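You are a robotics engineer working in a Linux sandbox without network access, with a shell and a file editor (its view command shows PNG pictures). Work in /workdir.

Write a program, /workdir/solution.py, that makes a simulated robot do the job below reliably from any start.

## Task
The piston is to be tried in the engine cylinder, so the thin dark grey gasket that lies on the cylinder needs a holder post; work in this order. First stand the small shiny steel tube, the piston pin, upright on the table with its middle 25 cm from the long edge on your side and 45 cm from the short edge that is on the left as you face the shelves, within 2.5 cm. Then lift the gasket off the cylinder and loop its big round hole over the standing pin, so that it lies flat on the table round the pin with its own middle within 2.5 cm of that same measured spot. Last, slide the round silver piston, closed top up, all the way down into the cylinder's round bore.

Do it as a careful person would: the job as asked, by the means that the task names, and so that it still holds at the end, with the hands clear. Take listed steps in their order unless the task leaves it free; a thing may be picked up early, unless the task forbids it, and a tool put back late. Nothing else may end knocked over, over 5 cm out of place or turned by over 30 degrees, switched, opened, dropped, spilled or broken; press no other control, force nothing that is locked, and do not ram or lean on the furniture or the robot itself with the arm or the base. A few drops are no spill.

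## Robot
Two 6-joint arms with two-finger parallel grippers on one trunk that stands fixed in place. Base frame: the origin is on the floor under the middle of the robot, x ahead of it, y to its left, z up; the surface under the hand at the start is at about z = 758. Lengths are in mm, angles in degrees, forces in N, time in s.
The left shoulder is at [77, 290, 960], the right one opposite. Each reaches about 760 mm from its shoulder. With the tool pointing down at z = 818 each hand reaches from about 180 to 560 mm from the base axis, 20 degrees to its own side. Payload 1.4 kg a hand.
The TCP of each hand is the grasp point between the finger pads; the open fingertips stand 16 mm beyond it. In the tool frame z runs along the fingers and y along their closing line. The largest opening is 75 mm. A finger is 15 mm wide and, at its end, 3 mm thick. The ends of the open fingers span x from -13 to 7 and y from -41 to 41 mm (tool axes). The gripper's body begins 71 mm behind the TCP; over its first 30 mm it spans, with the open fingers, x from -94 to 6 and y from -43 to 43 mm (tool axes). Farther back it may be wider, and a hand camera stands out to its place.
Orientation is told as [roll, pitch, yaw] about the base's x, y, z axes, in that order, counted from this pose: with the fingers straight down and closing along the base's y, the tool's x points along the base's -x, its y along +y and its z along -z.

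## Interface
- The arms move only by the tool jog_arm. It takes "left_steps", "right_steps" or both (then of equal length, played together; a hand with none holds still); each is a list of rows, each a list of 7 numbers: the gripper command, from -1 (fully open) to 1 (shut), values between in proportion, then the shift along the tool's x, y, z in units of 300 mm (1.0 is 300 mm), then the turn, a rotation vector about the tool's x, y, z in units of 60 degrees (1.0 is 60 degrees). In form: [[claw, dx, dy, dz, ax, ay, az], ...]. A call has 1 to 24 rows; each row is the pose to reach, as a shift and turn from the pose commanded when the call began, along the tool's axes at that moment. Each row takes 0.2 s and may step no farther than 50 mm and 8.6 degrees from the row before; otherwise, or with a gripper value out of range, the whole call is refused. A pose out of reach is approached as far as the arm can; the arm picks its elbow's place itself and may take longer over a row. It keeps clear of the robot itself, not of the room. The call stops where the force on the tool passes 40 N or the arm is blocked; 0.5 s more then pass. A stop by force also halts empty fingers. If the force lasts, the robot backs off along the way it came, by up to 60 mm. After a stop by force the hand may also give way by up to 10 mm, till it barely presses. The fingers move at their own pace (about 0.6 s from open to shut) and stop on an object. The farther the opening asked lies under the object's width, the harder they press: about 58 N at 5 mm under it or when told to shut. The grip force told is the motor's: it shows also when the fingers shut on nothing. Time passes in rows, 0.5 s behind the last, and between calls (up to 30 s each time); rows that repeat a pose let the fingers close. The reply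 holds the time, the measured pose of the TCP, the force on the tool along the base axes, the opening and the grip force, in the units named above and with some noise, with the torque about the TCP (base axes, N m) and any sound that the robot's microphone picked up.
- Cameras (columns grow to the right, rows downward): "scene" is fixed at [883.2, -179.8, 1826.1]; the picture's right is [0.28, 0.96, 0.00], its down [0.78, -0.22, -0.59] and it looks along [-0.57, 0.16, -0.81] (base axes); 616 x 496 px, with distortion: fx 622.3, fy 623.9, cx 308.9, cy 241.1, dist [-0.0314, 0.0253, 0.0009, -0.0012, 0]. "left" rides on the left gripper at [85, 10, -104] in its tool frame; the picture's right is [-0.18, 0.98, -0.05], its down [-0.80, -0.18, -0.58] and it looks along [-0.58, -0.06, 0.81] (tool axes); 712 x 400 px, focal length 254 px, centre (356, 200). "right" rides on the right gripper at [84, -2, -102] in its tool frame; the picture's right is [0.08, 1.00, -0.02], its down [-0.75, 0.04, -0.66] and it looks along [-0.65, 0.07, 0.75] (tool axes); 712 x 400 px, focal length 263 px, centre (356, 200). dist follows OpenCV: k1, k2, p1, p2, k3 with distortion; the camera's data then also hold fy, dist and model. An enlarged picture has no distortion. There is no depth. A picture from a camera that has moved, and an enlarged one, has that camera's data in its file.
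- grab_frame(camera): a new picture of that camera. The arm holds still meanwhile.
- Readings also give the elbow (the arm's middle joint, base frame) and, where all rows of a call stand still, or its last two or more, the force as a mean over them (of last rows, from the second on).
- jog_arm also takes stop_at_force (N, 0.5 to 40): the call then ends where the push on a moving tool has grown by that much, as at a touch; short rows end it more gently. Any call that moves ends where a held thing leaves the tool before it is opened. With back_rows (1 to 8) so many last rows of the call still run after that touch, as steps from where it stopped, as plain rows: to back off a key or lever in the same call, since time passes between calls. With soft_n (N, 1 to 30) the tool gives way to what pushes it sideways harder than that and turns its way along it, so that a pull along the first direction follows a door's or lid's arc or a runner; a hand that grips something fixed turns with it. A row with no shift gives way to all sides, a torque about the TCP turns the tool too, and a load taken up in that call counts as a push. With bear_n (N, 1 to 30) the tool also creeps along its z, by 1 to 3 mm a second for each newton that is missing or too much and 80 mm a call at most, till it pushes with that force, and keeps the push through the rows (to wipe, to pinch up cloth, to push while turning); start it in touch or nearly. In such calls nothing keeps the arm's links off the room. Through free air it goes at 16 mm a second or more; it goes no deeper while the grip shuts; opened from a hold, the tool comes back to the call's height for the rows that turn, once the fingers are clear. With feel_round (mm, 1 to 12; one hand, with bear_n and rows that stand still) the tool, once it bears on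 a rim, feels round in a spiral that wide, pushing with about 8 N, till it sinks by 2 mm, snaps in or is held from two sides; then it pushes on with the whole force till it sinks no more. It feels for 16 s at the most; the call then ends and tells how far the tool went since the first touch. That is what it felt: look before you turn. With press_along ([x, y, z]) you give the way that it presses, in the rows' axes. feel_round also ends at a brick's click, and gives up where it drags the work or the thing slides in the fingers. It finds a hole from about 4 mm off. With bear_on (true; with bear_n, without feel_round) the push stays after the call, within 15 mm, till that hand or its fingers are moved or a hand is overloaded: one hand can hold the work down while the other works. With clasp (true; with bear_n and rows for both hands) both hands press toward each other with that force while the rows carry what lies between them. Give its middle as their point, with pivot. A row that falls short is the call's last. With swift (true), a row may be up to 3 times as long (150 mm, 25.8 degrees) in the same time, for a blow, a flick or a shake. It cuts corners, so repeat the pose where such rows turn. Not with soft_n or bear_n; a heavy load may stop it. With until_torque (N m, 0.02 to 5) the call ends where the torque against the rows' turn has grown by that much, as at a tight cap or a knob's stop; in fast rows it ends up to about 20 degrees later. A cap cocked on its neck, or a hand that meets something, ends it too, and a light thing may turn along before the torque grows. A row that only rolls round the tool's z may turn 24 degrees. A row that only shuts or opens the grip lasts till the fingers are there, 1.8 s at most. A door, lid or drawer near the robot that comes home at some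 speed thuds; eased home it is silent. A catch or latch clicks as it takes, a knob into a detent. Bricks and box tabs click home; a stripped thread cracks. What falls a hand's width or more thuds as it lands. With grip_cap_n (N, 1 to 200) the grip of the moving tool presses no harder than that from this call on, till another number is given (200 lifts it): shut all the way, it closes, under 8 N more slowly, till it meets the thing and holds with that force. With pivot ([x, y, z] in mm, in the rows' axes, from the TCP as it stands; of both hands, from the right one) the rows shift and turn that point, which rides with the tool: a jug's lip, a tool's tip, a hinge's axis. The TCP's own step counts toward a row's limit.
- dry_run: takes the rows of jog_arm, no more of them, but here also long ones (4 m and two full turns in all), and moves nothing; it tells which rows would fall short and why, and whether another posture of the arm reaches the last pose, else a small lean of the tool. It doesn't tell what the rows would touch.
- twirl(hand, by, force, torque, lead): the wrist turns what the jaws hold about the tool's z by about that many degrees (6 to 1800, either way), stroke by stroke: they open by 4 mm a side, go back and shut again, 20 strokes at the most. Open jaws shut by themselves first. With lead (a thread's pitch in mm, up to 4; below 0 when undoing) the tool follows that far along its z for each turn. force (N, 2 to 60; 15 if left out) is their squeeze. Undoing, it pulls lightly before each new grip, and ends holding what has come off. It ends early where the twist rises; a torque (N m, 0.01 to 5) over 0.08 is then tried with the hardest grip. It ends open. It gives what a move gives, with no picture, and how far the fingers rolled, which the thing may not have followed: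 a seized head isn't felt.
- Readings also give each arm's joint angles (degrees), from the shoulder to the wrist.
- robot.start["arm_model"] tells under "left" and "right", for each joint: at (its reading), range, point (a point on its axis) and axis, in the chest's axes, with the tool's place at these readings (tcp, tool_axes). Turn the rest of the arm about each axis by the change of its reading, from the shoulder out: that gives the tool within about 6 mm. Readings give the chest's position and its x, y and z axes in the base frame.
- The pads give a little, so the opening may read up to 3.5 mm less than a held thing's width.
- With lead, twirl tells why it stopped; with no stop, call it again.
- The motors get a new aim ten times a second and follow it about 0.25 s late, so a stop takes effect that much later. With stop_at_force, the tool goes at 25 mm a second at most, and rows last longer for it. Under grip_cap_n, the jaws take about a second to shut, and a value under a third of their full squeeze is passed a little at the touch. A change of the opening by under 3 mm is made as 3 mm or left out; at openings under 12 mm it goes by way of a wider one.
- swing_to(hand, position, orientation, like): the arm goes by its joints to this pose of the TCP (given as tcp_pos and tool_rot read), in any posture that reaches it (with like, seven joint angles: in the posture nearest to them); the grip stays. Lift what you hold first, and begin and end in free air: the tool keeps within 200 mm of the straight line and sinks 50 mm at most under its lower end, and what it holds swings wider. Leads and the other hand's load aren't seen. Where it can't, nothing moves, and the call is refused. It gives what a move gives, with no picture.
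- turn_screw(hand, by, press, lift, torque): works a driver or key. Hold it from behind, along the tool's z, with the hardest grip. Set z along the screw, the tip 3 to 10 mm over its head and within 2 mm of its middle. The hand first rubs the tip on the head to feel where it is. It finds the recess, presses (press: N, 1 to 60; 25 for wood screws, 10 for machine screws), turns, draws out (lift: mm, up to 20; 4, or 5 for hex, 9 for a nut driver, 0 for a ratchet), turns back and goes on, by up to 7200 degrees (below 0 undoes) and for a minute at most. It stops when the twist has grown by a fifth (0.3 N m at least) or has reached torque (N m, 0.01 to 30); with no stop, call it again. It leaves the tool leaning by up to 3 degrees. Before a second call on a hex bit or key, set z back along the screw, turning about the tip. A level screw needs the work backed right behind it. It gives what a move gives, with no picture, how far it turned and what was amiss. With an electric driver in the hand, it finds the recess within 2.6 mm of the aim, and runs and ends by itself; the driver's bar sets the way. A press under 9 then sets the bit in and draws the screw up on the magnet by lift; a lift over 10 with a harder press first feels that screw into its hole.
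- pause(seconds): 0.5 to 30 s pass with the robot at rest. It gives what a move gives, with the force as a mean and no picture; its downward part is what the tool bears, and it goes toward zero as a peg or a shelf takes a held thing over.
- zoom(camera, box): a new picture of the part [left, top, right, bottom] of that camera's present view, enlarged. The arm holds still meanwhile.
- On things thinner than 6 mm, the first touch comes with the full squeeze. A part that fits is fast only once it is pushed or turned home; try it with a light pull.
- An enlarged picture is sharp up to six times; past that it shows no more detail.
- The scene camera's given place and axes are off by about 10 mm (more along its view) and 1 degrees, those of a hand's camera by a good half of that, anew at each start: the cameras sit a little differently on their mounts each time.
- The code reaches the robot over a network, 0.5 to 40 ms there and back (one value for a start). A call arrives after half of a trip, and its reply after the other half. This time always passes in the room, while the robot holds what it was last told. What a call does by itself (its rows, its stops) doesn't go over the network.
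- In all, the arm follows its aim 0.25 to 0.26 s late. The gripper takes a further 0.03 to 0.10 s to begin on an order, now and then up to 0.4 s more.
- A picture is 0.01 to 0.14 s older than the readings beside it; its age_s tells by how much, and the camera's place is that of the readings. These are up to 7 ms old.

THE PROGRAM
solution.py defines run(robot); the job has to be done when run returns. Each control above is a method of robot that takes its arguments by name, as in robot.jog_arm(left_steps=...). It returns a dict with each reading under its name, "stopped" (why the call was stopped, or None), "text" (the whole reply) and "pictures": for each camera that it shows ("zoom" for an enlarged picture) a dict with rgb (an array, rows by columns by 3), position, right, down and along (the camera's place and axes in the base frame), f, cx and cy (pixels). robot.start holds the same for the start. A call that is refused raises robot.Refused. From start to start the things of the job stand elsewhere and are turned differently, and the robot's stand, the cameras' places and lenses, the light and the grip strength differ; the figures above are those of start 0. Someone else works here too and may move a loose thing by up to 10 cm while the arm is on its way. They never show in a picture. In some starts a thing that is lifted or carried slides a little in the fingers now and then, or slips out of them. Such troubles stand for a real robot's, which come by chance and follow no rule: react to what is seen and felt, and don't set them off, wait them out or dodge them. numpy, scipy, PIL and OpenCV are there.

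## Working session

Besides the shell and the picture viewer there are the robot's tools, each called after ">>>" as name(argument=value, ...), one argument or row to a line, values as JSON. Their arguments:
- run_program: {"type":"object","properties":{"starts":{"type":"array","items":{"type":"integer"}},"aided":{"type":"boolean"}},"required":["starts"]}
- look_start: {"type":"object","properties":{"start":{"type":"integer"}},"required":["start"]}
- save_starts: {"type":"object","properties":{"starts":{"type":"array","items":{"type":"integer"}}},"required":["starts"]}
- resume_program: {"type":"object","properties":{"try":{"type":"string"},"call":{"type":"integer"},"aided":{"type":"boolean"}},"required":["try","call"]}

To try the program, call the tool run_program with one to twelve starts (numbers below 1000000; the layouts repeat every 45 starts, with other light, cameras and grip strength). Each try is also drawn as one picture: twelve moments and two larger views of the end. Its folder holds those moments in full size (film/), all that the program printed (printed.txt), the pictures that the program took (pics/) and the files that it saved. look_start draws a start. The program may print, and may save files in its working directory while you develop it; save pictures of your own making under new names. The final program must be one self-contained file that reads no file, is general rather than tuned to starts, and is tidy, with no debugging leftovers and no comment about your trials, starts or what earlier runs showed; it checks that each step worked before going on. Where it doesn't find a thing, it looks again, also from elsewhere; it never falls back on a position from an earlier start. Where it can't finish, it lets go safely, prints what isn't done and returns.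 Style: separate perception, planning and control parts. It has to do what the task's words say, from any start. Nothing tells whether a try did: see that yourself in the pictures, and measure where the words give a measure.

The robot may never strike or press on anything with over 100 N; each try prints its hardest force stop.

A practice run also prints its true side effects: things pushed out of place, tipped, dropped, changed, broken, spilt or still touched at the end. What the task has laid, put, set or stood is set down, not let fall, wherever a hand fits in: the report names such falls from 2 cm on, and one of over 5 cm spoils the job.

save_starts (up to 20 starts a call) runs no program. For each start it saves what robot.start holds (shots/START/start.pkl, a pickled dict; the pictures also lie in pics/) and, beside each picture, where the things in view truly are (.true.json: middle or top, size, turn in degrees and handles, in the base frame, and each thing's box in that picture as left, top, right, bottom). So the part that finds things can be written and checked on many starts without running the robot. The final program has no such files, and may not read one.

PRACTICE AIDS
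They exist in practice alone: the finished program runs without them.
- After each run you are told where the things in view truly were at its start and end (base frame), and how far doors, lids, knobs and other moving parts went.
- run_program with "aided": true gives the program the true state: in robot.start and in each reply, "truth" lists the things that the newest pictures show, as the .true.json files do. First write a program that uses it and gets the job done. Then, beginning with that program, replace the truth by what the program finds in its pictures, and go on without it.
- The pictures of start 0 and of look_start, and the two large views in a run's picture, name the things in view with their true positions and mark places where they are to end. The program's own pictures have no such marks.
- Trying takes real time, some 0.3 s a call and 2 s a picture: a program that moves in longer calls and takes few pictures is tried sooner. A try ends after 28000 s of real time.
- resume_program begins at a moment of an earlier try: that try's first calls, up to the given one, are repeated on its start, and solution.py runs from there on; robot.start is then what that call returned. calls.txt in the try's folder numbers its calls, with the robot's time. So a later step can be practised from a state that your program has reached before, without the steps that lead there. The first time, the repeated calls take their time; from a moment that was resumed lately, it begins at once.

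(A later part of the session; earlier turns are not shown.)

View /workdir/v/a.png

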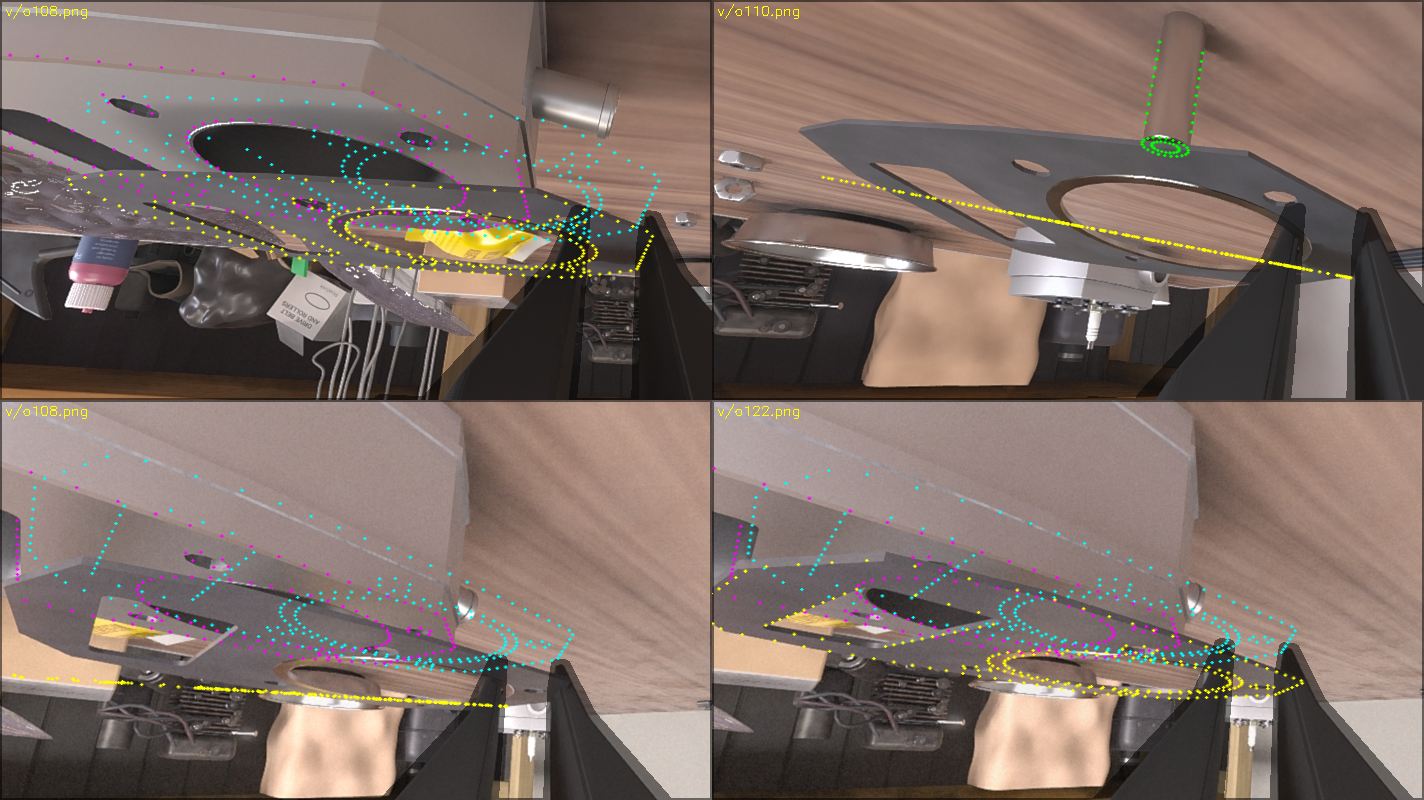

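```bash
cd /workdir && wc -l src/*.py && grep -n "barrel" src/*.py | head -20 && cat build.sh
```

```text
   170 src/00_head.py
   273 src/10_view.py
   277 src/20_survey.py
    52 src/30_table.py
   508 src/35_things.py
   363 src/40_plan.py
   243 src/50_control.py
   204 src/55_bench.py
   357 src/60_job.py
  2447 total
src/35_things.py:13:    barrel: bool
src/35_things.py:28:        """Edge points and tangents round a barrel, and how squarely each faces the eye."""
src/35_things.py:33:        """Parts of a barrel's outline: its sides, and its grooves where they can be told apart."""
src/35_things.py:42:        """Parts of a barrel's outline that show only when it has fallen over."""
src/35_things.py:167:        if self.shape.barrel:
src/35_things.py:181:        rim = circle(self.shape.radius, 12) if self.shape.barrel else FOOTPRINT
src/35_things.py:187:        shown = eye[2] > 0.1 * length(eye) or not self.shape.barrel
src/35_things.py:189:        if self.shape.barrel:
src/35_things.py:308:    With a radius, each edge is taken for one side of a lying barrel and counts for its axis.
src/35_things.py:388:    """The likeliest places of a barrel on its side: its flanks and its rims both have to show."""
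src/35_things.py:416:    """The likeliest places of a slim barrel on its side: an odd bar with plain table beside it."""
src/35_things.py:474:    if thing.shape.barrel:
src/35_things.py:481:    angles = range(0, 180, 10) if thing.shape.barrel else range(0, 360, 4)
src/35_things.py:490:    if thing.shape.barrel:
src/40_plan.py:91:    toppling = [thing for thing in obstacles if thing.shape.barrel]
src/40_plan.py:259:    """A source of targets: a barrel on its side, across the arm, which can then right it."""
src/60_job.py:15:        near = thing.skin if thing.shape.barrel else carry(thing.frame, [grip.tool[:3, 3] * [1, 1, 0]])
#!/bin/bash
# build.sh dev [extra.py] | final
cd /workdir
if [ "$1" = final ]; then cat src/*.py | grep -v '#DBG' > solution.py; else cat src/*.py $2 dev/wrap.py > solution.py; fi
python3 -m py_compile solution.py && wc -l solution.py
```

```bash
cd /workdir && cat src/35_things.py
```

```text
# ======================================================================================
# Perception: the things
# ======================================================================================

@dataclass(eq=False)
class Shape:
    """A kind of thing at its usual size. Its origin is the middle of the circle on its top."""

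    name: str
    height: float
    circles: tuple
    details: list
    barrel: bool
    symmetry: float
    weight: float
    hollow: float = 0.0
    grooves: tuple = ()
    tongues: float = 0.0

    def __post_init__(self):
        self.face = joined(*(circle(r, 16 + int(r)) for r in self.circles), *self.details)

    @property
    def radius(self):
        return self.circles[0]

    def ring(self, depth, eye):
        """Edge points and tangents round a barrel, and how squarely each faces the eye."""
        points, tangents = circle(self.radius, 36, -depth * EZ)
        return points, tangents, (unit(eye - points) * points)[:, :2].sum(1) / self.radius

    def flanks(self, eye, pixels_per_mm):
        """Parts of a barrel's outline: its sides, and its grooves where they can be told apart."""
        half = np.degrees(np.arccos(min(1.0, self.radius / length(eye[:2]))))
        depths = np.linspace(0.15, 0.8, 10)[:, None, None] * self.height * EZ
        sides = self.radius * level(heading(eye) + np.array([half, -half])) - depths
        rings = [self.ring(depth, eye) for depth in self.grooves]
        return ([(sides.reshape(20, 3), np.tile(EZ, (20, 1)), np.full(20, half > 50))]
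                + [(points, runs, square * pixels_per_mm > 1.5) for points, runs, square in rings])

    def underside(self, eye):
        """Parts of a barrel's outline that show only when it has fallen over."""
        top, foot = self.ring(0, eye), self.ring(self.height, eye)
        from_above, from_below = np.array([eye[2], -self.height - eye[2]]) > 0.1 * length(eye)
        between_tongues = np.abs(foot[0][:, :1]) < self.radius * np.cos(np.radians(TONGUE_ANGLE))
        hem = foot[0] + self.tongues * between_tongues * EZ
        return [(*top[:2], (top[2] > 0.1) & ~from_above), (hem, foot[1], (foot[2] > 0.1) | from_below),
                (hem * [self.hollow, self.hollow, 1], foot[1], np.full(36, from_below))]


def mirrored(half):
    """The corners of a level outline that is symmetric about its x axis."""
    return [(x, y, 0) for x, y in half] + [(x, -y, 0) for x, y in half[::-1]]


def plate_details(rim, slot, holes, hole_radius):
    """The edges of the gasket or of the cylinder's deck, from the corners and holes of one half."""
    return [polyline(mirrored(rim), 5, closed=True), polyline(mirrored(slot), 5, closed=True, trim=3),
            *(circle(hole_radius, 6, hole) for hole in mirrored(holes))]


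GASKET_RIM = [(-50.7, 25.2), (-25.3, 50.6), (25.9, 50.7), (58.8, 47.7), (75, 41.9), (82.2, 21)]
DECK_RIM = [(-49.2, 24.8), (-24.4, 49.6), (25.1, 49.6), (57.6, 46.7), (73.5, 40.9), (81.3, 19.1)]
GASKET_DETAILS = plate_details(GASKET_RIM, [(52.8, 29.3), (72.3, 29.3)], [(-30.3, 32.2), (26.8, 34.6)], 3.9)
DECK_DETAILS = plate_details(DECK_RIM, [(52, 28.4), (70.6, 28.4)], [(-29.2, 31.4), (26.1, 34.2)], 3.7)
FOOTPRINT = polyline(mirrored(GASKET_RIM), 15, closed=True)
GASKET_MIDDLE = (15.75, 0, 0)
GASKET_WALLS = {180: 17.6, 135: 20.6, -135: 20.6, 90: 17.6, -90: 17.6}  # heading: width
POCKETS = [circle(9.85, 12, middle) for middle in mirrored([(-12.8, 12.8), (12.8, 12.8)])]
RING_GROOVES = (3.46, 4.74, 6.8, 8.06, 11.06, 12.32)
PIN_HOLE_DEPTH, PIN_HOLE_RADIUS = 22.0, 7.0
TONGUE_ANGLE, PAST_TONGUES = 54.0, 7.5

PIN = Shape("pin", 45.5, (6.9, 4.1), [], True, 1, 0.35, 0.6)
PISTON = Shape("piston", 37.5, (32.0,), POCKETS, True, 90, 1.3, 0.9, RING_GROOVES, 6.0)
CROWN = Shape("crown", 0.0, (), POCKETS, False, 90, 0.0)
GASKET = Shape("gasket", 1.2, (33.1, 36.9), GASKET_DETAILS, False, 360, 0.5)
CYLINDER = Shape("cylinder", 66.4, (32.5,), DECK_DETAILS, False, 360, 9.0)


@dataclass
class Thing:
    """A shape as found. Support is the share of its outline that the pictures show.

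    Scale is its size against the usual one, and stretch a further factor on its height alone.
    """

    shape: Shape
    frame: np.ndarray
    scale: float = 1.0
    support: float = 0.0
    stretch: float = 1.0

    @property
    def top(self):
        return self.frame[:3, 3]

    @property
    def axis(self):
        return self.frame[:3, 2]

    @property
    def yaw(self):
        return heading(self.frame[:3, 0])

    @property
    def radius(self):
        return self.scale * self.shape.radius

    @property
    def height(self):
        return self.scale * self.stretch * self.shape.height

    @property
    def weight(self):
        return self.scale ** 3 * self.shape.weight

    @property
    def tilt(self):
        return angle_between(self.axis, EZ)

    @property
    def foot(self):
        return self.top - self.height * self.axis

    @property
    def bottom(self):
        return self.skin[:, 2].min()

    @property
    def level(self):
        return self.tilt < 5

    @property
    def upside_down(self):
        return self.tilt > 135

    @property
    def on_table(self):
        return self.level and abs(self.foot[2] - TABLE_Z) < 6

    @property
    def levelled(self):
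        return replace(self, frame=pose(self.top, turn(self.yaw * EZ)))

    @property
    def flipped(self):
        """The same body, with its other end taken for the top."""
        return replace(self, frame=self.frame @ pose(-self.height * EZ, turn(180 * EX)))

    def at(self, points):
        """Where points of the usual-sized shape are on this thing."""
        return carry(self.frame, self.scale * np.multiply(points, (1, 1, self.stretch)))

    def spun(self, angle):
        return replace(self, frame=self.frame @ pose(rotation=turn(angle * EZ)))

    def along(self, directions):
        return directions @ self.frame[:3, :3].T

    def moved(self, motion):
        return replace(self, frame=motion @ self.frame)

    def distance(self, points):
        """How far the points are from a simple body that encloses this thing."""
        local = carry(inverse(self.frame), points) / self.scale
        if self.shape.barrel:
            beyond = length(local[..., :2]) - self.shape.radius
        else:
            outward = np.cross(EZ, FOOTPRINT[1])
            beyond = (local @ outward.T - (FOOTPRINT[0] * outward).sum(1)).max(-1) - 1.3
        height = self.height / self.scale
        gap = box_distance(np.stack([beyond, local[..., 2]], -1), (-np.inf, -height), (0, 0))
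        if self.shape is CYLINDER:
            gap = np.minimum(gap, box_distance(local, (-75, -11, -height), (-50, 11, -15)))
        return self.scale * gap

    @property
    def skin(self):
        """Points round the top and the foot."""
        rim = circle(self.shape.radius, 12) if self.shape.barrel else FOOTPRINT
        return self.at(np.vstack([rim[0], rim[0] - self.shape.height * EZ]))

    def outline(self, view):
        """Edge points, their tangents, and which of them face the view."""
        eye = carry(inverse(self.frame), view.eye) / self.scale
        shown = eye[2] > 0.1 * length(eye) or not self.shape.barrel
        parts = [(*self.shape.face, np.full(len(self.shape.face[0]), shown))]
        if self.shape.barrel:
            parts += self.shape.flanks(eye, view.pixels_per_mm(self.top))
            parts += [(points, tangents, facing & (self.axis[2] < 0.5))
                      for points, tangents, facing in self.shape.underside(eye)]
        points, tangents, facing = joined(*parts)
        return self.at(points), self.along(tangents), facing

    def evidence(self, views):
        """How clearly, from 0 to 1, the views show edges where this thing has them."""
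        clear, shown = 0.0, 20.0
        for view in views:
            points, tangents, facing = self.outline(view)
            found = edge_evidence(view, points[facing], tangents[facing])
            clear, shown = clear + found[0].sum(), shown + found[1].sum()
        return clear / shown


def fit(thing, views, reach=3.0, shift=(5, 5, 1), tilt=0.0, size=0.0):
    """The thing fitted to the views; shift, tilt and size say how uncertain each still is."""
    def changed(values):
        growth = values[6] * thing.height * EZ
        return replace(thing, frame=shifted(nudged(thing.frame, values[:6]), growth),
                       scale=thing.scale * (1 + values[6]))

    spread = np.r_[shift, tilt, tilt, 5.0, size]
    reaches = [max(0.5, reach * share) for share in (1, 0.7, 0.45, 0.3, 0.2, 0)]
    values, shares = fit_edges(views, lambda v, view: changed(v).outline(view), np.zeros(7),
                               spread, reaches)
    support = shares[:, 0] @ shares[:, 1] / max(shares[:, 0].sum(), 0.4)
    return replace(changed(values), support=support)


def rated(thing, views):
    """The thing with the support that it has if each view may be a millimetre or two off."""
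    showing = closest_views(thing, views) or views
    supports = [fit(thing, [view], 2.0, (1.5, 1.5, 1.5)).support for view in showing]
    return replace(thing, support=np.mean(supports))


def scan(thing, view, reach):
    """The thing shifted level, within reach, to where its outline meets the most edges."""
    points, tangents, facing = thing.outline(view)
    steps = np.arange(-reach, reach, 0.6)
    shifts = np.array(list(itertools.product(steps, steps, [0])))
    return thing.moved(pose(best_shift(view, points[facing], tangents[facing], shifts)))


def refit(thing, view, shift, tilt=0.0, spin=0.0, starts=16):
    """The best of several fits that start as far from the thing as it may have moved."""
    spread = np.r_[shift, tilt, tilt, min(spin, thing.shape.symmetry)]
    changes = np.random.default_rng(0).uniform(-1, 1, (starts, 6)) * spread
    guesses = [thing, scan(thing, view, 15)]
    guesses += [replace(guess, frame=nudged(guess.frame, change))
                for guess, change in zip(guesses * starts, changes)]
    best = best_supported(fit(guess, [view], 4.0, shift, tilt) for guess in guesses)
    steps = (0, -3.5, -2, -1.3, 1.3, 2, 3.5) if thing.shape.grooves else (0,)
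    return max((fit(best.moved(pose(step * best.axis)), [view], 1.0, shift, tilt) for step in steps),
               key=lambda found: found.evidence([view]))


def best_supported(things):
    return max(things, key=lambda thing: thing.support)


def faintest_circle(thing, views):
    """How clearly the least clear of the thing's circles shows; this tells look-alikes apart."""
    def clarity(radius):
        points, tangents = circle(radius, 48)
        clear, shown = np.hstack([edge_evidence(view, thing.at(points), thing.along(tangents))
                                  for view in views]).sum(1)
        return clear / max(shown, 1)

    return min(map(clarity, thing.shape.circles))


def with_tongues(piston, views):
    """The piston turned so that its x axis runs through the two tongues of its skirt.

    The crown looks the same every quarter turn, but the pin holes lie between the tongues.
    """
    ring, runs = circle(PIN_HOLE_RADIUS, 24)
    votes = np.zeros(2)
    for view, quarter in itertools.product(views, range(4)):
        outward, sideways = level(90 * quarter), level(90 * quarter + 90)
        bulge = np.sqrt(PISTON.radius ** 2 - ring[:, :1] ** 2)
        points = piston.at(bulge * outward + ring[:, :2] @ [sideways, EZ] - PIN_HOLE_DEPTH * EZ)
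        tangents = piston.along(runs[:, :2] @ [sideways, EZ])
        clear, shown = np.max([edge_evidence(view, points + slip * EZ, tangents, 0.05)
                               for slip in (-1, 0, 1)], 0)
        facing = max(unit(view.eye - points.mean(0)) @ piston.along(outward) - 0.05, 0)
        votes[quarter % 2] += facing ** 2 * (clear - 0.3 * shown).mean()
        if facing: dbg('   tongue', quarter, facing, clear.mean(), shown.mean())  #DBG
    return replace(piston, frame=piston.frame @ pose(rotation=turn(90 * votes.argmin() * EZ)))


def in_bore(piston, cylinder):
    return piston.tilt < 10 and length((piston.top - cylinder.top)[:2]) < 15


def piston_in_bore(piston, cylinder, views):
    """The piston at the depth in the bore at which the views show the pockets of its crown."""
    mouth = cylinder.at(circle(cylinder.shape.radius - 2, 36)[0])
    through_mouth = [view.only(mouth) for view in views]

    def seeing(guess):
        return views if guess.top[2] > cylinder.top[2] else through_mouth

    guesses = [Thing(CROWN, pose(cylinder.top + height * EZ, turn(yaw * EZ)), piston.scale)
               for height in np.arange(-cylinder.height - 3, 2) + piston.height
               for yaw in np.arange(-45, 45, 3) + piston.yaw]
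    guesses.sort(key=lambda guess: -guess.evidence(seeing(guess)))
    crown = best_supported(fit(guess, seeing(guess), shift=(2, 2, 3), tilt=3)
                           for guess in guesses[:12])
    return replace(crown, shape=PISTON)


def edge_field(views, chart, z, radius=0.0):
    """The views' mean edge directions, as doubled angles, in the plane at height z.

    With a radius, each edge is taken for one side of a lying barrel and counts for its axis.
    """
    field, seen = np.zeros((*chart.size[::-1], 2), np.float32), np.float32(2)
    for view in views:
        places, runs, strength = view.edges_on_plane(z, 2.0 * view.lens[0, 0])
        rays = places - view.eye
        inward = radius * unit(np.cross(rays, runs))
        places = places + inward - rays * inward[:, 2:] / rays[:, 2:]
        cells = ((places[:, :2] - chart.low) / chart.cell).round().astype(int)
        inside = ((cells >= 0) & (cells < chart.size)).all(1)
        weight = length(runs) * strength ** 2 / (strength ** 2 + 0.04 ** 2)
        votes = weight[:, None] * level(2 * heading(runs.T))[:, :2]
        np.add.at(field, tuple(cells[inside, ::-1].T), votes[inside])
        seen = seen + np.float32(chart.cover(view, view.free, 3.0, z))
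    return cv2.GaussianBlur(field, (0, 0), 1.0) / seen[..., None]


def usual_levels(shape, rest=0.0):
    """Heights of the top, each with its sizes, for a thing that stands on one `rest` high."""
    return [(TABLE_Z + scale * (rest + shape.height), np.arange(0.93, 1.08, 0.035) if rest else [scale])
            for scale in np.arange(0.92, 1.16, 0.03)]


def round_places(shape, views, chart, levels, count):
    """The likeliest places of the shape's circles."""
    found = []
    for z, sizes in levels:
        field = edge_field(views, chart, z)
        for size in sizes:
            outline = joined(*(circle(size * r, 360) for r in shape.circles))
            found += [Thing(shape, pose(chart.places(cell, z)), size, score)
                      for cell, score in highest(agreement(field, chart, *outline), count)]
    return strongest_apart(found, count)


def agreement(field, chart, points, tangents):
    """For each cell, how well a level outline centred there agrees with an edge field."""
    cells = (points[:, 1::-1] / chart.cell).round().astype(int)
    reach = np.abs(cells).max()
    kernel = np.zeros((2 * reach + 1, 2 * reach + 1, 2), np.float32)
    np.add.at(kernel, tuple((cells + reach).T), level(2 * heading(tangents.T))[:, :2] / len(cells))
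    return sum(cv2.filter2D(field[..., i], -1, kernel[..., i], borderType=0) for i in (0, 1))


def highest(score, count):
    """The cells and scores of the highest peaks."""
    cells = np.argwhere((score == cv2.dilate(score, np.ones((9, 9)))) & (score > 0.02))
    cells = cells[np.argsort(-score[tuple(cells.T)])[:count]]
    return [(cell[::-1], score[tuple(cell)]) for cell in cells]


def strongest_apart(things, count):
    best = []
    for thing in sorted(things, key=lambda thing: -thing.support):
        if len(best) < count and all(length(thing.top - other.top) > 12
                                     or thing.axis @ other.axis < 0.95 for other in best):
            best.append(thing)
    return best


def closest_views(thing, views, count=4):
    showing = [view for view in views if view.shows(thing.at(thing.shape.face[0])).mean() > 0.5]
    return sorted(showing, key=lambda view: -view.pixels_per_mm(thing.top))[:count]


def search(shape, views, region, levels):
    """Upright things of this shape that the views may show in a region, the likeliest first."""
    things, unsure, count = [], len(levels) > 1, 32 if shape is PIN else 5
    for guess in round_places(shape, views, Chart(*region, 1.2), levels, count):
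        near = closest_views(guess, views)
        sizes = min(levels, key=lambda pair: abs(pair[0] - guess.top[2]))[1]
        turns = [Thing(shape, pose(guess.top, turn(yaw * EZ)), size)
                 for size in sizes for yaw in np.arange(0, shape.symmetry, 2)]
        turned = max(turns, key=lambda thing: thing.evidence(near))
        things.append(fit(turned, near, shift=(5, 5, len(sizes)), size=0.04 * unsure))
        dbg('   cand', shape.name, guess.top, guess.support, '->', things[-1].top, things[-1].yaw, things[-1].scale, things[-1].support)  #DBG
    return strongest_apart(things, count)


def lying_places(thing, views, chart, count):
    """The likeliest places of a barrel on its side: its flanks and its rims both have to show."""
    radius, found = thing.radius, []
    flanks = sum(edge_field(views, chart, TABLE_Z + radius, side * radius) for side in (1, -1))
    back = edge_field(views, chart, TABLE_Z + 2 * radius - 1.5)
    depths = np.r_[0, thing.scale * np.array(thing.shape.grooves), thing.height]
    for yaw in range(0, 360, 8):
        axis, across = level(yaw), np.sqrt(5 * radius) * level(yaw + 90)
        rims = joined(*(polyline([across, -across] - depth * axis, 0.5) for depth in depths))
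        score = (agreement(flanks, chart, *polyline([0 * axis, -thing.height * axis], 0.5)).clip(0)
                 * agreement(back, chart, *rims).clip(0))
        found += [replace(thing, support=merit, frame=pose(chart.places(cell, TABLE_Z + radius),
                                                           turn(90 * level(yaw + 90))))
                  for cell, merit in highest(np.sqrt(score), count)]
    return strongest_apart(found, count)


def oddness(views, chart, z):
    """From 0 to 1, how much each cell at height z stands out from what is round it."""
    total, seen = 0.0, 0.3
    for view in views:
        picture, cover = chart.draw(view, view.rgb, z), chart.cover(view, view.free, 3.0, z)
        ratio = np.log((np.float32(picture) + 12) / (np.float32(cv2.medianBlur(picture, 33)) + 12))
        contrast = ratio.mean(2) ** 2 + 9 * ratio.var(2)
        total, seen = total + cover * contrast / (contrast + 0.2 ** 2), seen + cover
    return total / seen


def lone_bars(thing, views, chart, count):
    """The likeliest places of a slim barrel on its side: an odd bar with plain table beside it."""
    odd, steps = oddness(views, chart, TABLE_Z + thing.radius), chart.cell * np.arange(-30, 31)
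    half, yaws = np.array([thing.height / 2, thing.radius, thing.radius]), range(0, 180, 5)

    def merit(yaw):
        local = np.dstack(np.meshgrid(steps, steps, [0])) @ turn(yaw * EZ)
        outside = box_distance(local, -half, half)
        thirds = [(outside < 0) & (np.round(1.5 * local[..., 0] / half[0]) == i) for i in (-1, 0, 1)]
        sides = [(np.abs(outside - 7) < 4) & (side * local[..., 1] > 0) for side in (1, -1)]
        means = [cv2.filter2D(odd, -1, part / part.sum()) for part in thirds + sides]
        return np.min(means[:3], 0) - np.max(means[3:], 0)

    merits, found = np.dstack([merit(yaw) for yaw in yaws]), []
    for cell, score in highest(merits.max(2), count):
        yaw = yaws[merits[cell[1], cell[0]].argmax()]
        top = chart.places(cell, TABLE_Z + thing.radius) + half[0] * level(yaw)
        found.append(replace(thing, frame=pose(top, turn(90 * level(yaw + 90))), support=2 * score))
    return found


def circles_in_space(view, radius, seed, tries=3000):
    """Centres and normals of circles of this radius that pass through triples of edge points."""
    pixels, normals, strength = view.edges
    chance, random = np.clip(strength, 0, 0.08).astype(float) ** 2, np.random.default_rng(seed)
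    chosen = random.choice(len(pixels), (20 * tries, 3), p=chance / chance.sum())
    widest = 3 * radius * view.lens[0, 0] / (view.eye[2] - TABLE_Z)
    apart = length(pixels[chosen] - pixels[np.roll(chosen, 1, 1)])
    chosen = chosen[(apart.max(1) < widest) & (apart.min(1) > 0.4 * apart.max(1))][:tries]
    rays = unit(view.rays(pixels))
    runs = unit(view.rays(pixels + normals[:, ::-1] * [1, -1]) - view.rays(pixels))
    rows, columns = np.triu_indices(3)
    terms = np.concatenate([(rays[:, rows] * other[:, columns] + rays[:, columns] * other[:, rows])[chosen]
                            for other in (rays, 0.1 * runs)], 1)
    cones = np.zeros((len(chosen), 3, 3))
    cones[:, rows, columns] = np.linalg.svd(terms)[2][:, -1]
    cones = cones + cones.transpose(0, 2, 1)
    values, axes = np.linalg.eigh(-cones * np.sign(np.linalg.det(cones))[:, None, None])
    real = (values[:, 0] < -1e-6) & (values[:, 1] > 1e-6)
    (low, middle, high), ahead, aside = values[real].T[..., None], axes[real, :, 0], axes[real, :, 2]
    ahead = -np.sign(ahead[:, 2:]) * ahead * np.sqrt((middle - low) / (high - low))
    aside, steep = aside * np.sqrt((high - middle) / (high - low)), np.sqrt(-high / low)
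    return joined(*((view.eye + radius * (ahead * steep - side * aside / steep), -ahead - side * aside)
                    for side in (1, -1)))


def tilted_places(thing, view, region, count):
    """Places, tilted any way, at which one view shows a circle like the thing's."""
    centres, normals = joined(*(circles_in_space(view, thing.radius, seed) for seed in range(20)))
    near = box_distance(centres, np.r_[region[0], TABLE_Z - 10], np.r_[region[1], TABLE_Z + 140]) < 0
    near &= (normals * unit(view.eye - centres)).sum(1) > 0.3
    centres, normals = centres[near], normals[near]
    across = unit(np.cross(EZ, normals))
    axes = np.stack([across, np.cross(normals, across), normals], 1)
    points, tangents = circle(thing.radius, 32)
    scores = in_batches(lambda i: edge_evidence(view, centres[i, None] + points @ axes[i],
                                                tangents @ axes[i])[0].mean(1), np.arange(len(axes)))
    best = strongest_apart([replace(thing, frame=pose(centres[i], axes[i].T), support=scores[i])
                            for i in np.argsort(-scores)[:200] if scores[i] > 0.4], count)
    if thing.shape.barrel:
        return best + [guess.flipped for guess in best]
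    return [guess if guess.axis[2] > 0 else guess.flipped for guess in best]


def best_spin(thing, views):
    """The thing turned about its own axis to where the views show the most of it."""
    angles = range(0, 180, 10) if thing.shape.barrel else range(0, 360, 4)
    return max(map(thing.spun, angles), key=lambda guess: guess.evidence(views))


def search_fallen(thing, views, region, count=4):
    """Where the views may show the thing lying, leaning or upside down, the likeliest first."""
    if thing.shape is PIN:
        return lone_bars(thing, views, Chart(*region, 1.5), count)
    found = []
    if thing.shape.barrel:
        guesses = lying_places(thing, views, Chart(*region, 1.5), 200)
        guesses.sort(key=lambda guess: -guess.support * guess.evidence(closest_views(guess, views)) ** 2)
        for guess in guesses[:30]:
            near = closest_views(guess, views)
            for reach in (5.0, 2.0):
                guess = fit(best_spin(guess, near), near, reach, (5, 5, 1), tilt=2)
            found.append(guess)
    for view in views:
        for guess in tilted_places(thing, view, region, 8):
            for reach in (6.0, 4.0):
                guess = fit(best_spin(guess, [view]), [view], reach, (15, 15, 15), tilt=10)
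            if guess.support > 0.4:
                found.append(fit(guess, closest_views(guess, views), 4.0, (5, 5, 5), tilt=4))
    found = strongest_apart([guess for guess in found if guess.bottom > TABLE_Z - 8], count)
    for t in found: dbg('   FALLEN', t.shape.name, t.top, t.axis, t.support)  #DBG
    return found
```

```bash
cd /workdir && cat src/55_bench.py
```

```text
# ======================================================================================
# The bench: what is where
# ======================================================================================

PARKING = {"left": pose((230, 480, 1020), attitude(45, 10)),
           "right": pose((230, -480, 1020), attitude(-45, 10))}
WORK_AREA = (120, -400), (820, 480)
PLAUSIBLE, LIKELY, CONVINCING = 0.4, 0.6, 0.7


def around(place, radius):
    return place[:2] - radius, place[:2] + radius


class Bench:
    """Knows where things are, moves the hands among them, and looks again when in doubt."""

    def __init__(self, robot):
        self.arms = [Arm(robot, hand) for hand in HANDS]
        self.cameras = Cameras(robot, self.arms)
        self.things, self.corner = {}, None
        self.measured, self.handled, self.missing = set(), set(), set()
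        self.tours = 0

    @property
    def surveyed(self):
        return self.corner is not None and len(self.things) == 4

    @property
    def spot(self):
        return carry(self.corner, (SPOT_FROM_SHORT_EDGE, SPOT_FROM_LONG_EDGE, 0))

    @property
    def rests(self):
        """The heights of the table and of the cylinder's deck."""
        return TABLE_Z, TABLE_Z + self.things[CYLINDER].height

    def all_but(self, *shapes):
        return [thing for shape, thing in self.things.items() if shape not in shapes]

    def park(self, arm):
        if length(arm.position - PARKING[arm.hand][:3, 3]) > 60:
            arm.follow(route(arm, PARKING[arm.hand], self.all_but()))

    def go(self, arm, goal):
        for other in self.arms:
            if other is not arm:
                self.park(other)
        arm.follow(route(arm, goal, self.all_but(arm.load and arm.load.shape)))

    def tour(self):
        """Wide views of the table from many places, which differ from tour to tour."""
        views, aside = [], 25 * bool(self.tours) * level(140.0 * self.tours)
        self.tours += 1
        for arm in self.arms:
            for goal in tour_poses(arm, aside):
                with contextlib.suppress(Setback):
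                    self.go(arm, goal)
                    views.append(self.cameras.look(arm))
                    self.cameras.survey.add(views[-1])
        self.cameras.survey.polish()
        return views

    def survey(self):
        """Calibrate the hands, and find the table's corner and the things."""
        for arm in self.arms:
            self.cameras.find_fingers(arm)
        views = self.tour()
        if self.corner is None:
            self.corner = find_table_corner(views)
        for shape in (PIN, PISTON, GASKET):
            for thing in self.candidates(shape, views, WORK_AREA)[:1]:
                self.note(thing)
        if not self.surveyed:
            raise Setback("the table's edges and the parts do not all show")

    def note(self, thing):
        """Keep a thing's place. Till the gasket is handled, it also tells the cylinder's."""
        self.things[thing.shape] = thing
        if (thing.shape is GASKET and GASKET not in self.handled and not thing.on_table
                and PISTON in self.things):
            deck = shifted(thing.frame, -thing.height * EZ)
            self.things[CYLINDER] = Thing(CYLINDER, deck, self.things[PISTON].scale)
        return thing

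    def seen(self, shape):
        """The thing, provided that the last search for it has found it."""
        if shape in self.missing:
            raise Setback(f"the {shape.name} is not to be found")
        return self.things[shape]

    def at_rest(self, thing):
        """The thing level on the table or on the deck, if it is nearly so."""
        for z in self.rests:
            if thing.tilt < 8 and abs(thing.foot[2] - z) < 8:
                return thing.levelled.moved(pose((z + thing.height - thing.top[2]) * EZ))
        return thing

    def candidates(self, shape, views, region):
        """What looks like this shape in the views, the likeliest first."""
        if shape in self.measured:
            known = self.things[shape]
            found = [replace(thing, stretch=known.stretch) for z in self.rests
                     for thing in search(shape, views, region, [(z + known.height, [known.scale])])]
            found += search_fallen(known, views, region) if shape in self.handled else []
        else:
            levels = usual_levels(shape, CYLINDER.height * (shape is GASKET))
            found = search(shape, views, region, levels)
        return strongest_apart([thing for thing in found if thing.support > PLAUSIBLE], 4)

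    def look_closely(self, thing):
        """Wide views and close-ups of a thing from two sides."""
        place, wide, close = thing.skin.mean(0) + thing.height / 2 * thing.axis, [], []
        for swing in (35, -35):
            arm, goal = viewpoint(self.arms, place, self.all_but(), swing)
            self.go(arm, goal)
            wide.append(self.cameras.look(arm))
            self.cameras.survey.add(wide[-1])
            close.append(self.cameras.close_up(arm, thing.skin))
            close[-1].station = wide[-1].station
        return wide, close

    def measure(self, thing, views):
        """The thing fitted to close-ups; level unless it clearly fits better tilted."""
        thing, new_pin = self.at_rest(thing), thing.shape is PIN and PIN not in self.measured
        guesses = [thing] + [scan(thing, view, 12) for view in views]
        found = best_supported(rated(fit(guess, views, shift=(5, 5, 2), size=0.04 * new_pin), views)
                               for guess in guesses)
        tilted = rated(fit(found, views, 5.0, shift=(5, 5, 5), tilt=6), views)
        dbg('MEASURE', thing.shape.name, found.top, found.top - thing.top, found.yaw, found.scale, found.support, faintest_circle(found, views), 'tilted', tilted.tilt, tilted.support)  #DBG
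        if new_pin:
            return replace(found, stretch=(found.top[2] - TABLE_Z) / found.height)
        return tilted if tilted.support > found.support + 0.15 * thing.level else found

    def inspect(self, thing):
        """The thing as close looks show it, or None if they do not; and their wide views."""
        wide, close = self.look_closely(thing)
        if thing.shape is PISTON and in_bore(thing, self.things[CYLINDER]):
            cylinder = self.measure(self.things[CYLINDER], close)
            found = piston_in_bore(thing, cylinder, close)
            dbg('BORE', found.foot - cylinder.foot, found.tilt, found.support)  #DBG
            if found.support > LIKELY:
                self.note(cylinder)
                return found, wide
        found = self.measure(thing, close)
        if found.support < CONVINCING or found.level and faintest_circle(found, close) < 0.3:
            return None, wide
        return with_tongues(found, close) if found.shape is PISTON and found.level else found, wide

    def find(self, shape):
        """Look where the thing was last seen, then round about, then over the whole table."""
        def first_confirmed(views, region):
            inspected = (self.inspect(guess)[0] for guess in self.candidates(shape, views, region))
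            return next(filter(None, inspected), None)

        self.missing.add(shape)
        found, views = self.inspect(self.things[shape])
        found = (found or first_confirmed(views, around(self.things[shape].top, 190))
                 or first_confirmed(self.tour(), WORK_AREA))
        if found:
            self.missing.remove(shape)
            self.measured.add(shape)
            self.note(found)
        return found

    def free_places(self, thing):
        """Bare places on the table, off the spot and easy to reach; the nearest to the thing first."""
        places = [place for place in self.cameras.survey.bare_places(60)
                  if carry(inverse(self.corner), place)[:2].min() > 70
                  and length(place - self.spot) > 170
                  and all(other.distance(place) > 85 for other in self.all_but(thing.shape))
                  and any(240 < length((place - arm.linkage.points[0])[:2]) < 420 for arm in self.arms)]
        return sorted(places, key=lambda place: length(place - thing.top))[:24:4]

    def glance(self, arm, thing):
        """The thing as one close look from where the hand is shows it."""
        view = self.cameras.close_up(arm, thing.skin)
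        if arm.load:
            view.hide(arm.held.skin, 6)
        found = refit(thing, view, (3, 3, 1.5), spin=4)
        dbg('GLANCE', thing.shape.name, found.top, found.top - thing.top, found.yaw, found.support)  #DBG
        if found.support < LIKELY:
            raise Setback(f"the {thing.shape.name} is not where it was")
        return self.note(found)

    def check_hold(self, arm):
        """Feel that the load is there and look how it sits; the fingers hide too much of the pin."""
        if not arm.holds:
            raise Setback(f"the {arm.load.shape.name} has left the fingers")
        if arm.load.shape is PIN:
            return None
        view = self.cameras.close_up(arm, arm.held.skin)
        held = refit(arm.held, view, (3, 3, 3), spin=10)
        tilted = refit(held, view, (6, 6, 6), tilt=6, spin=10)
        if max(held.support, tilted.support) < 0.7:
            tilted = refit(arm.held, view, (9, 9, 9), tilt=22, spin=22, starts=150)
        dbg('HOLD', held.shape.name, held.top - arm.held.top, held.yaw - arm.held.yaw, held.support, 'tilted', tilted.top - arm.held.top, (tilted.axis - held.axis)[:2] * 57.3, tilted.support)  #DBG
        if tilted.support > held.support + (-0.05 if held.shape is PISTON else 0.08):
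            held = tilted
        if held.support > 0.5:
            arm.load = held.moved(inverse(arm.pose))
        return view
```

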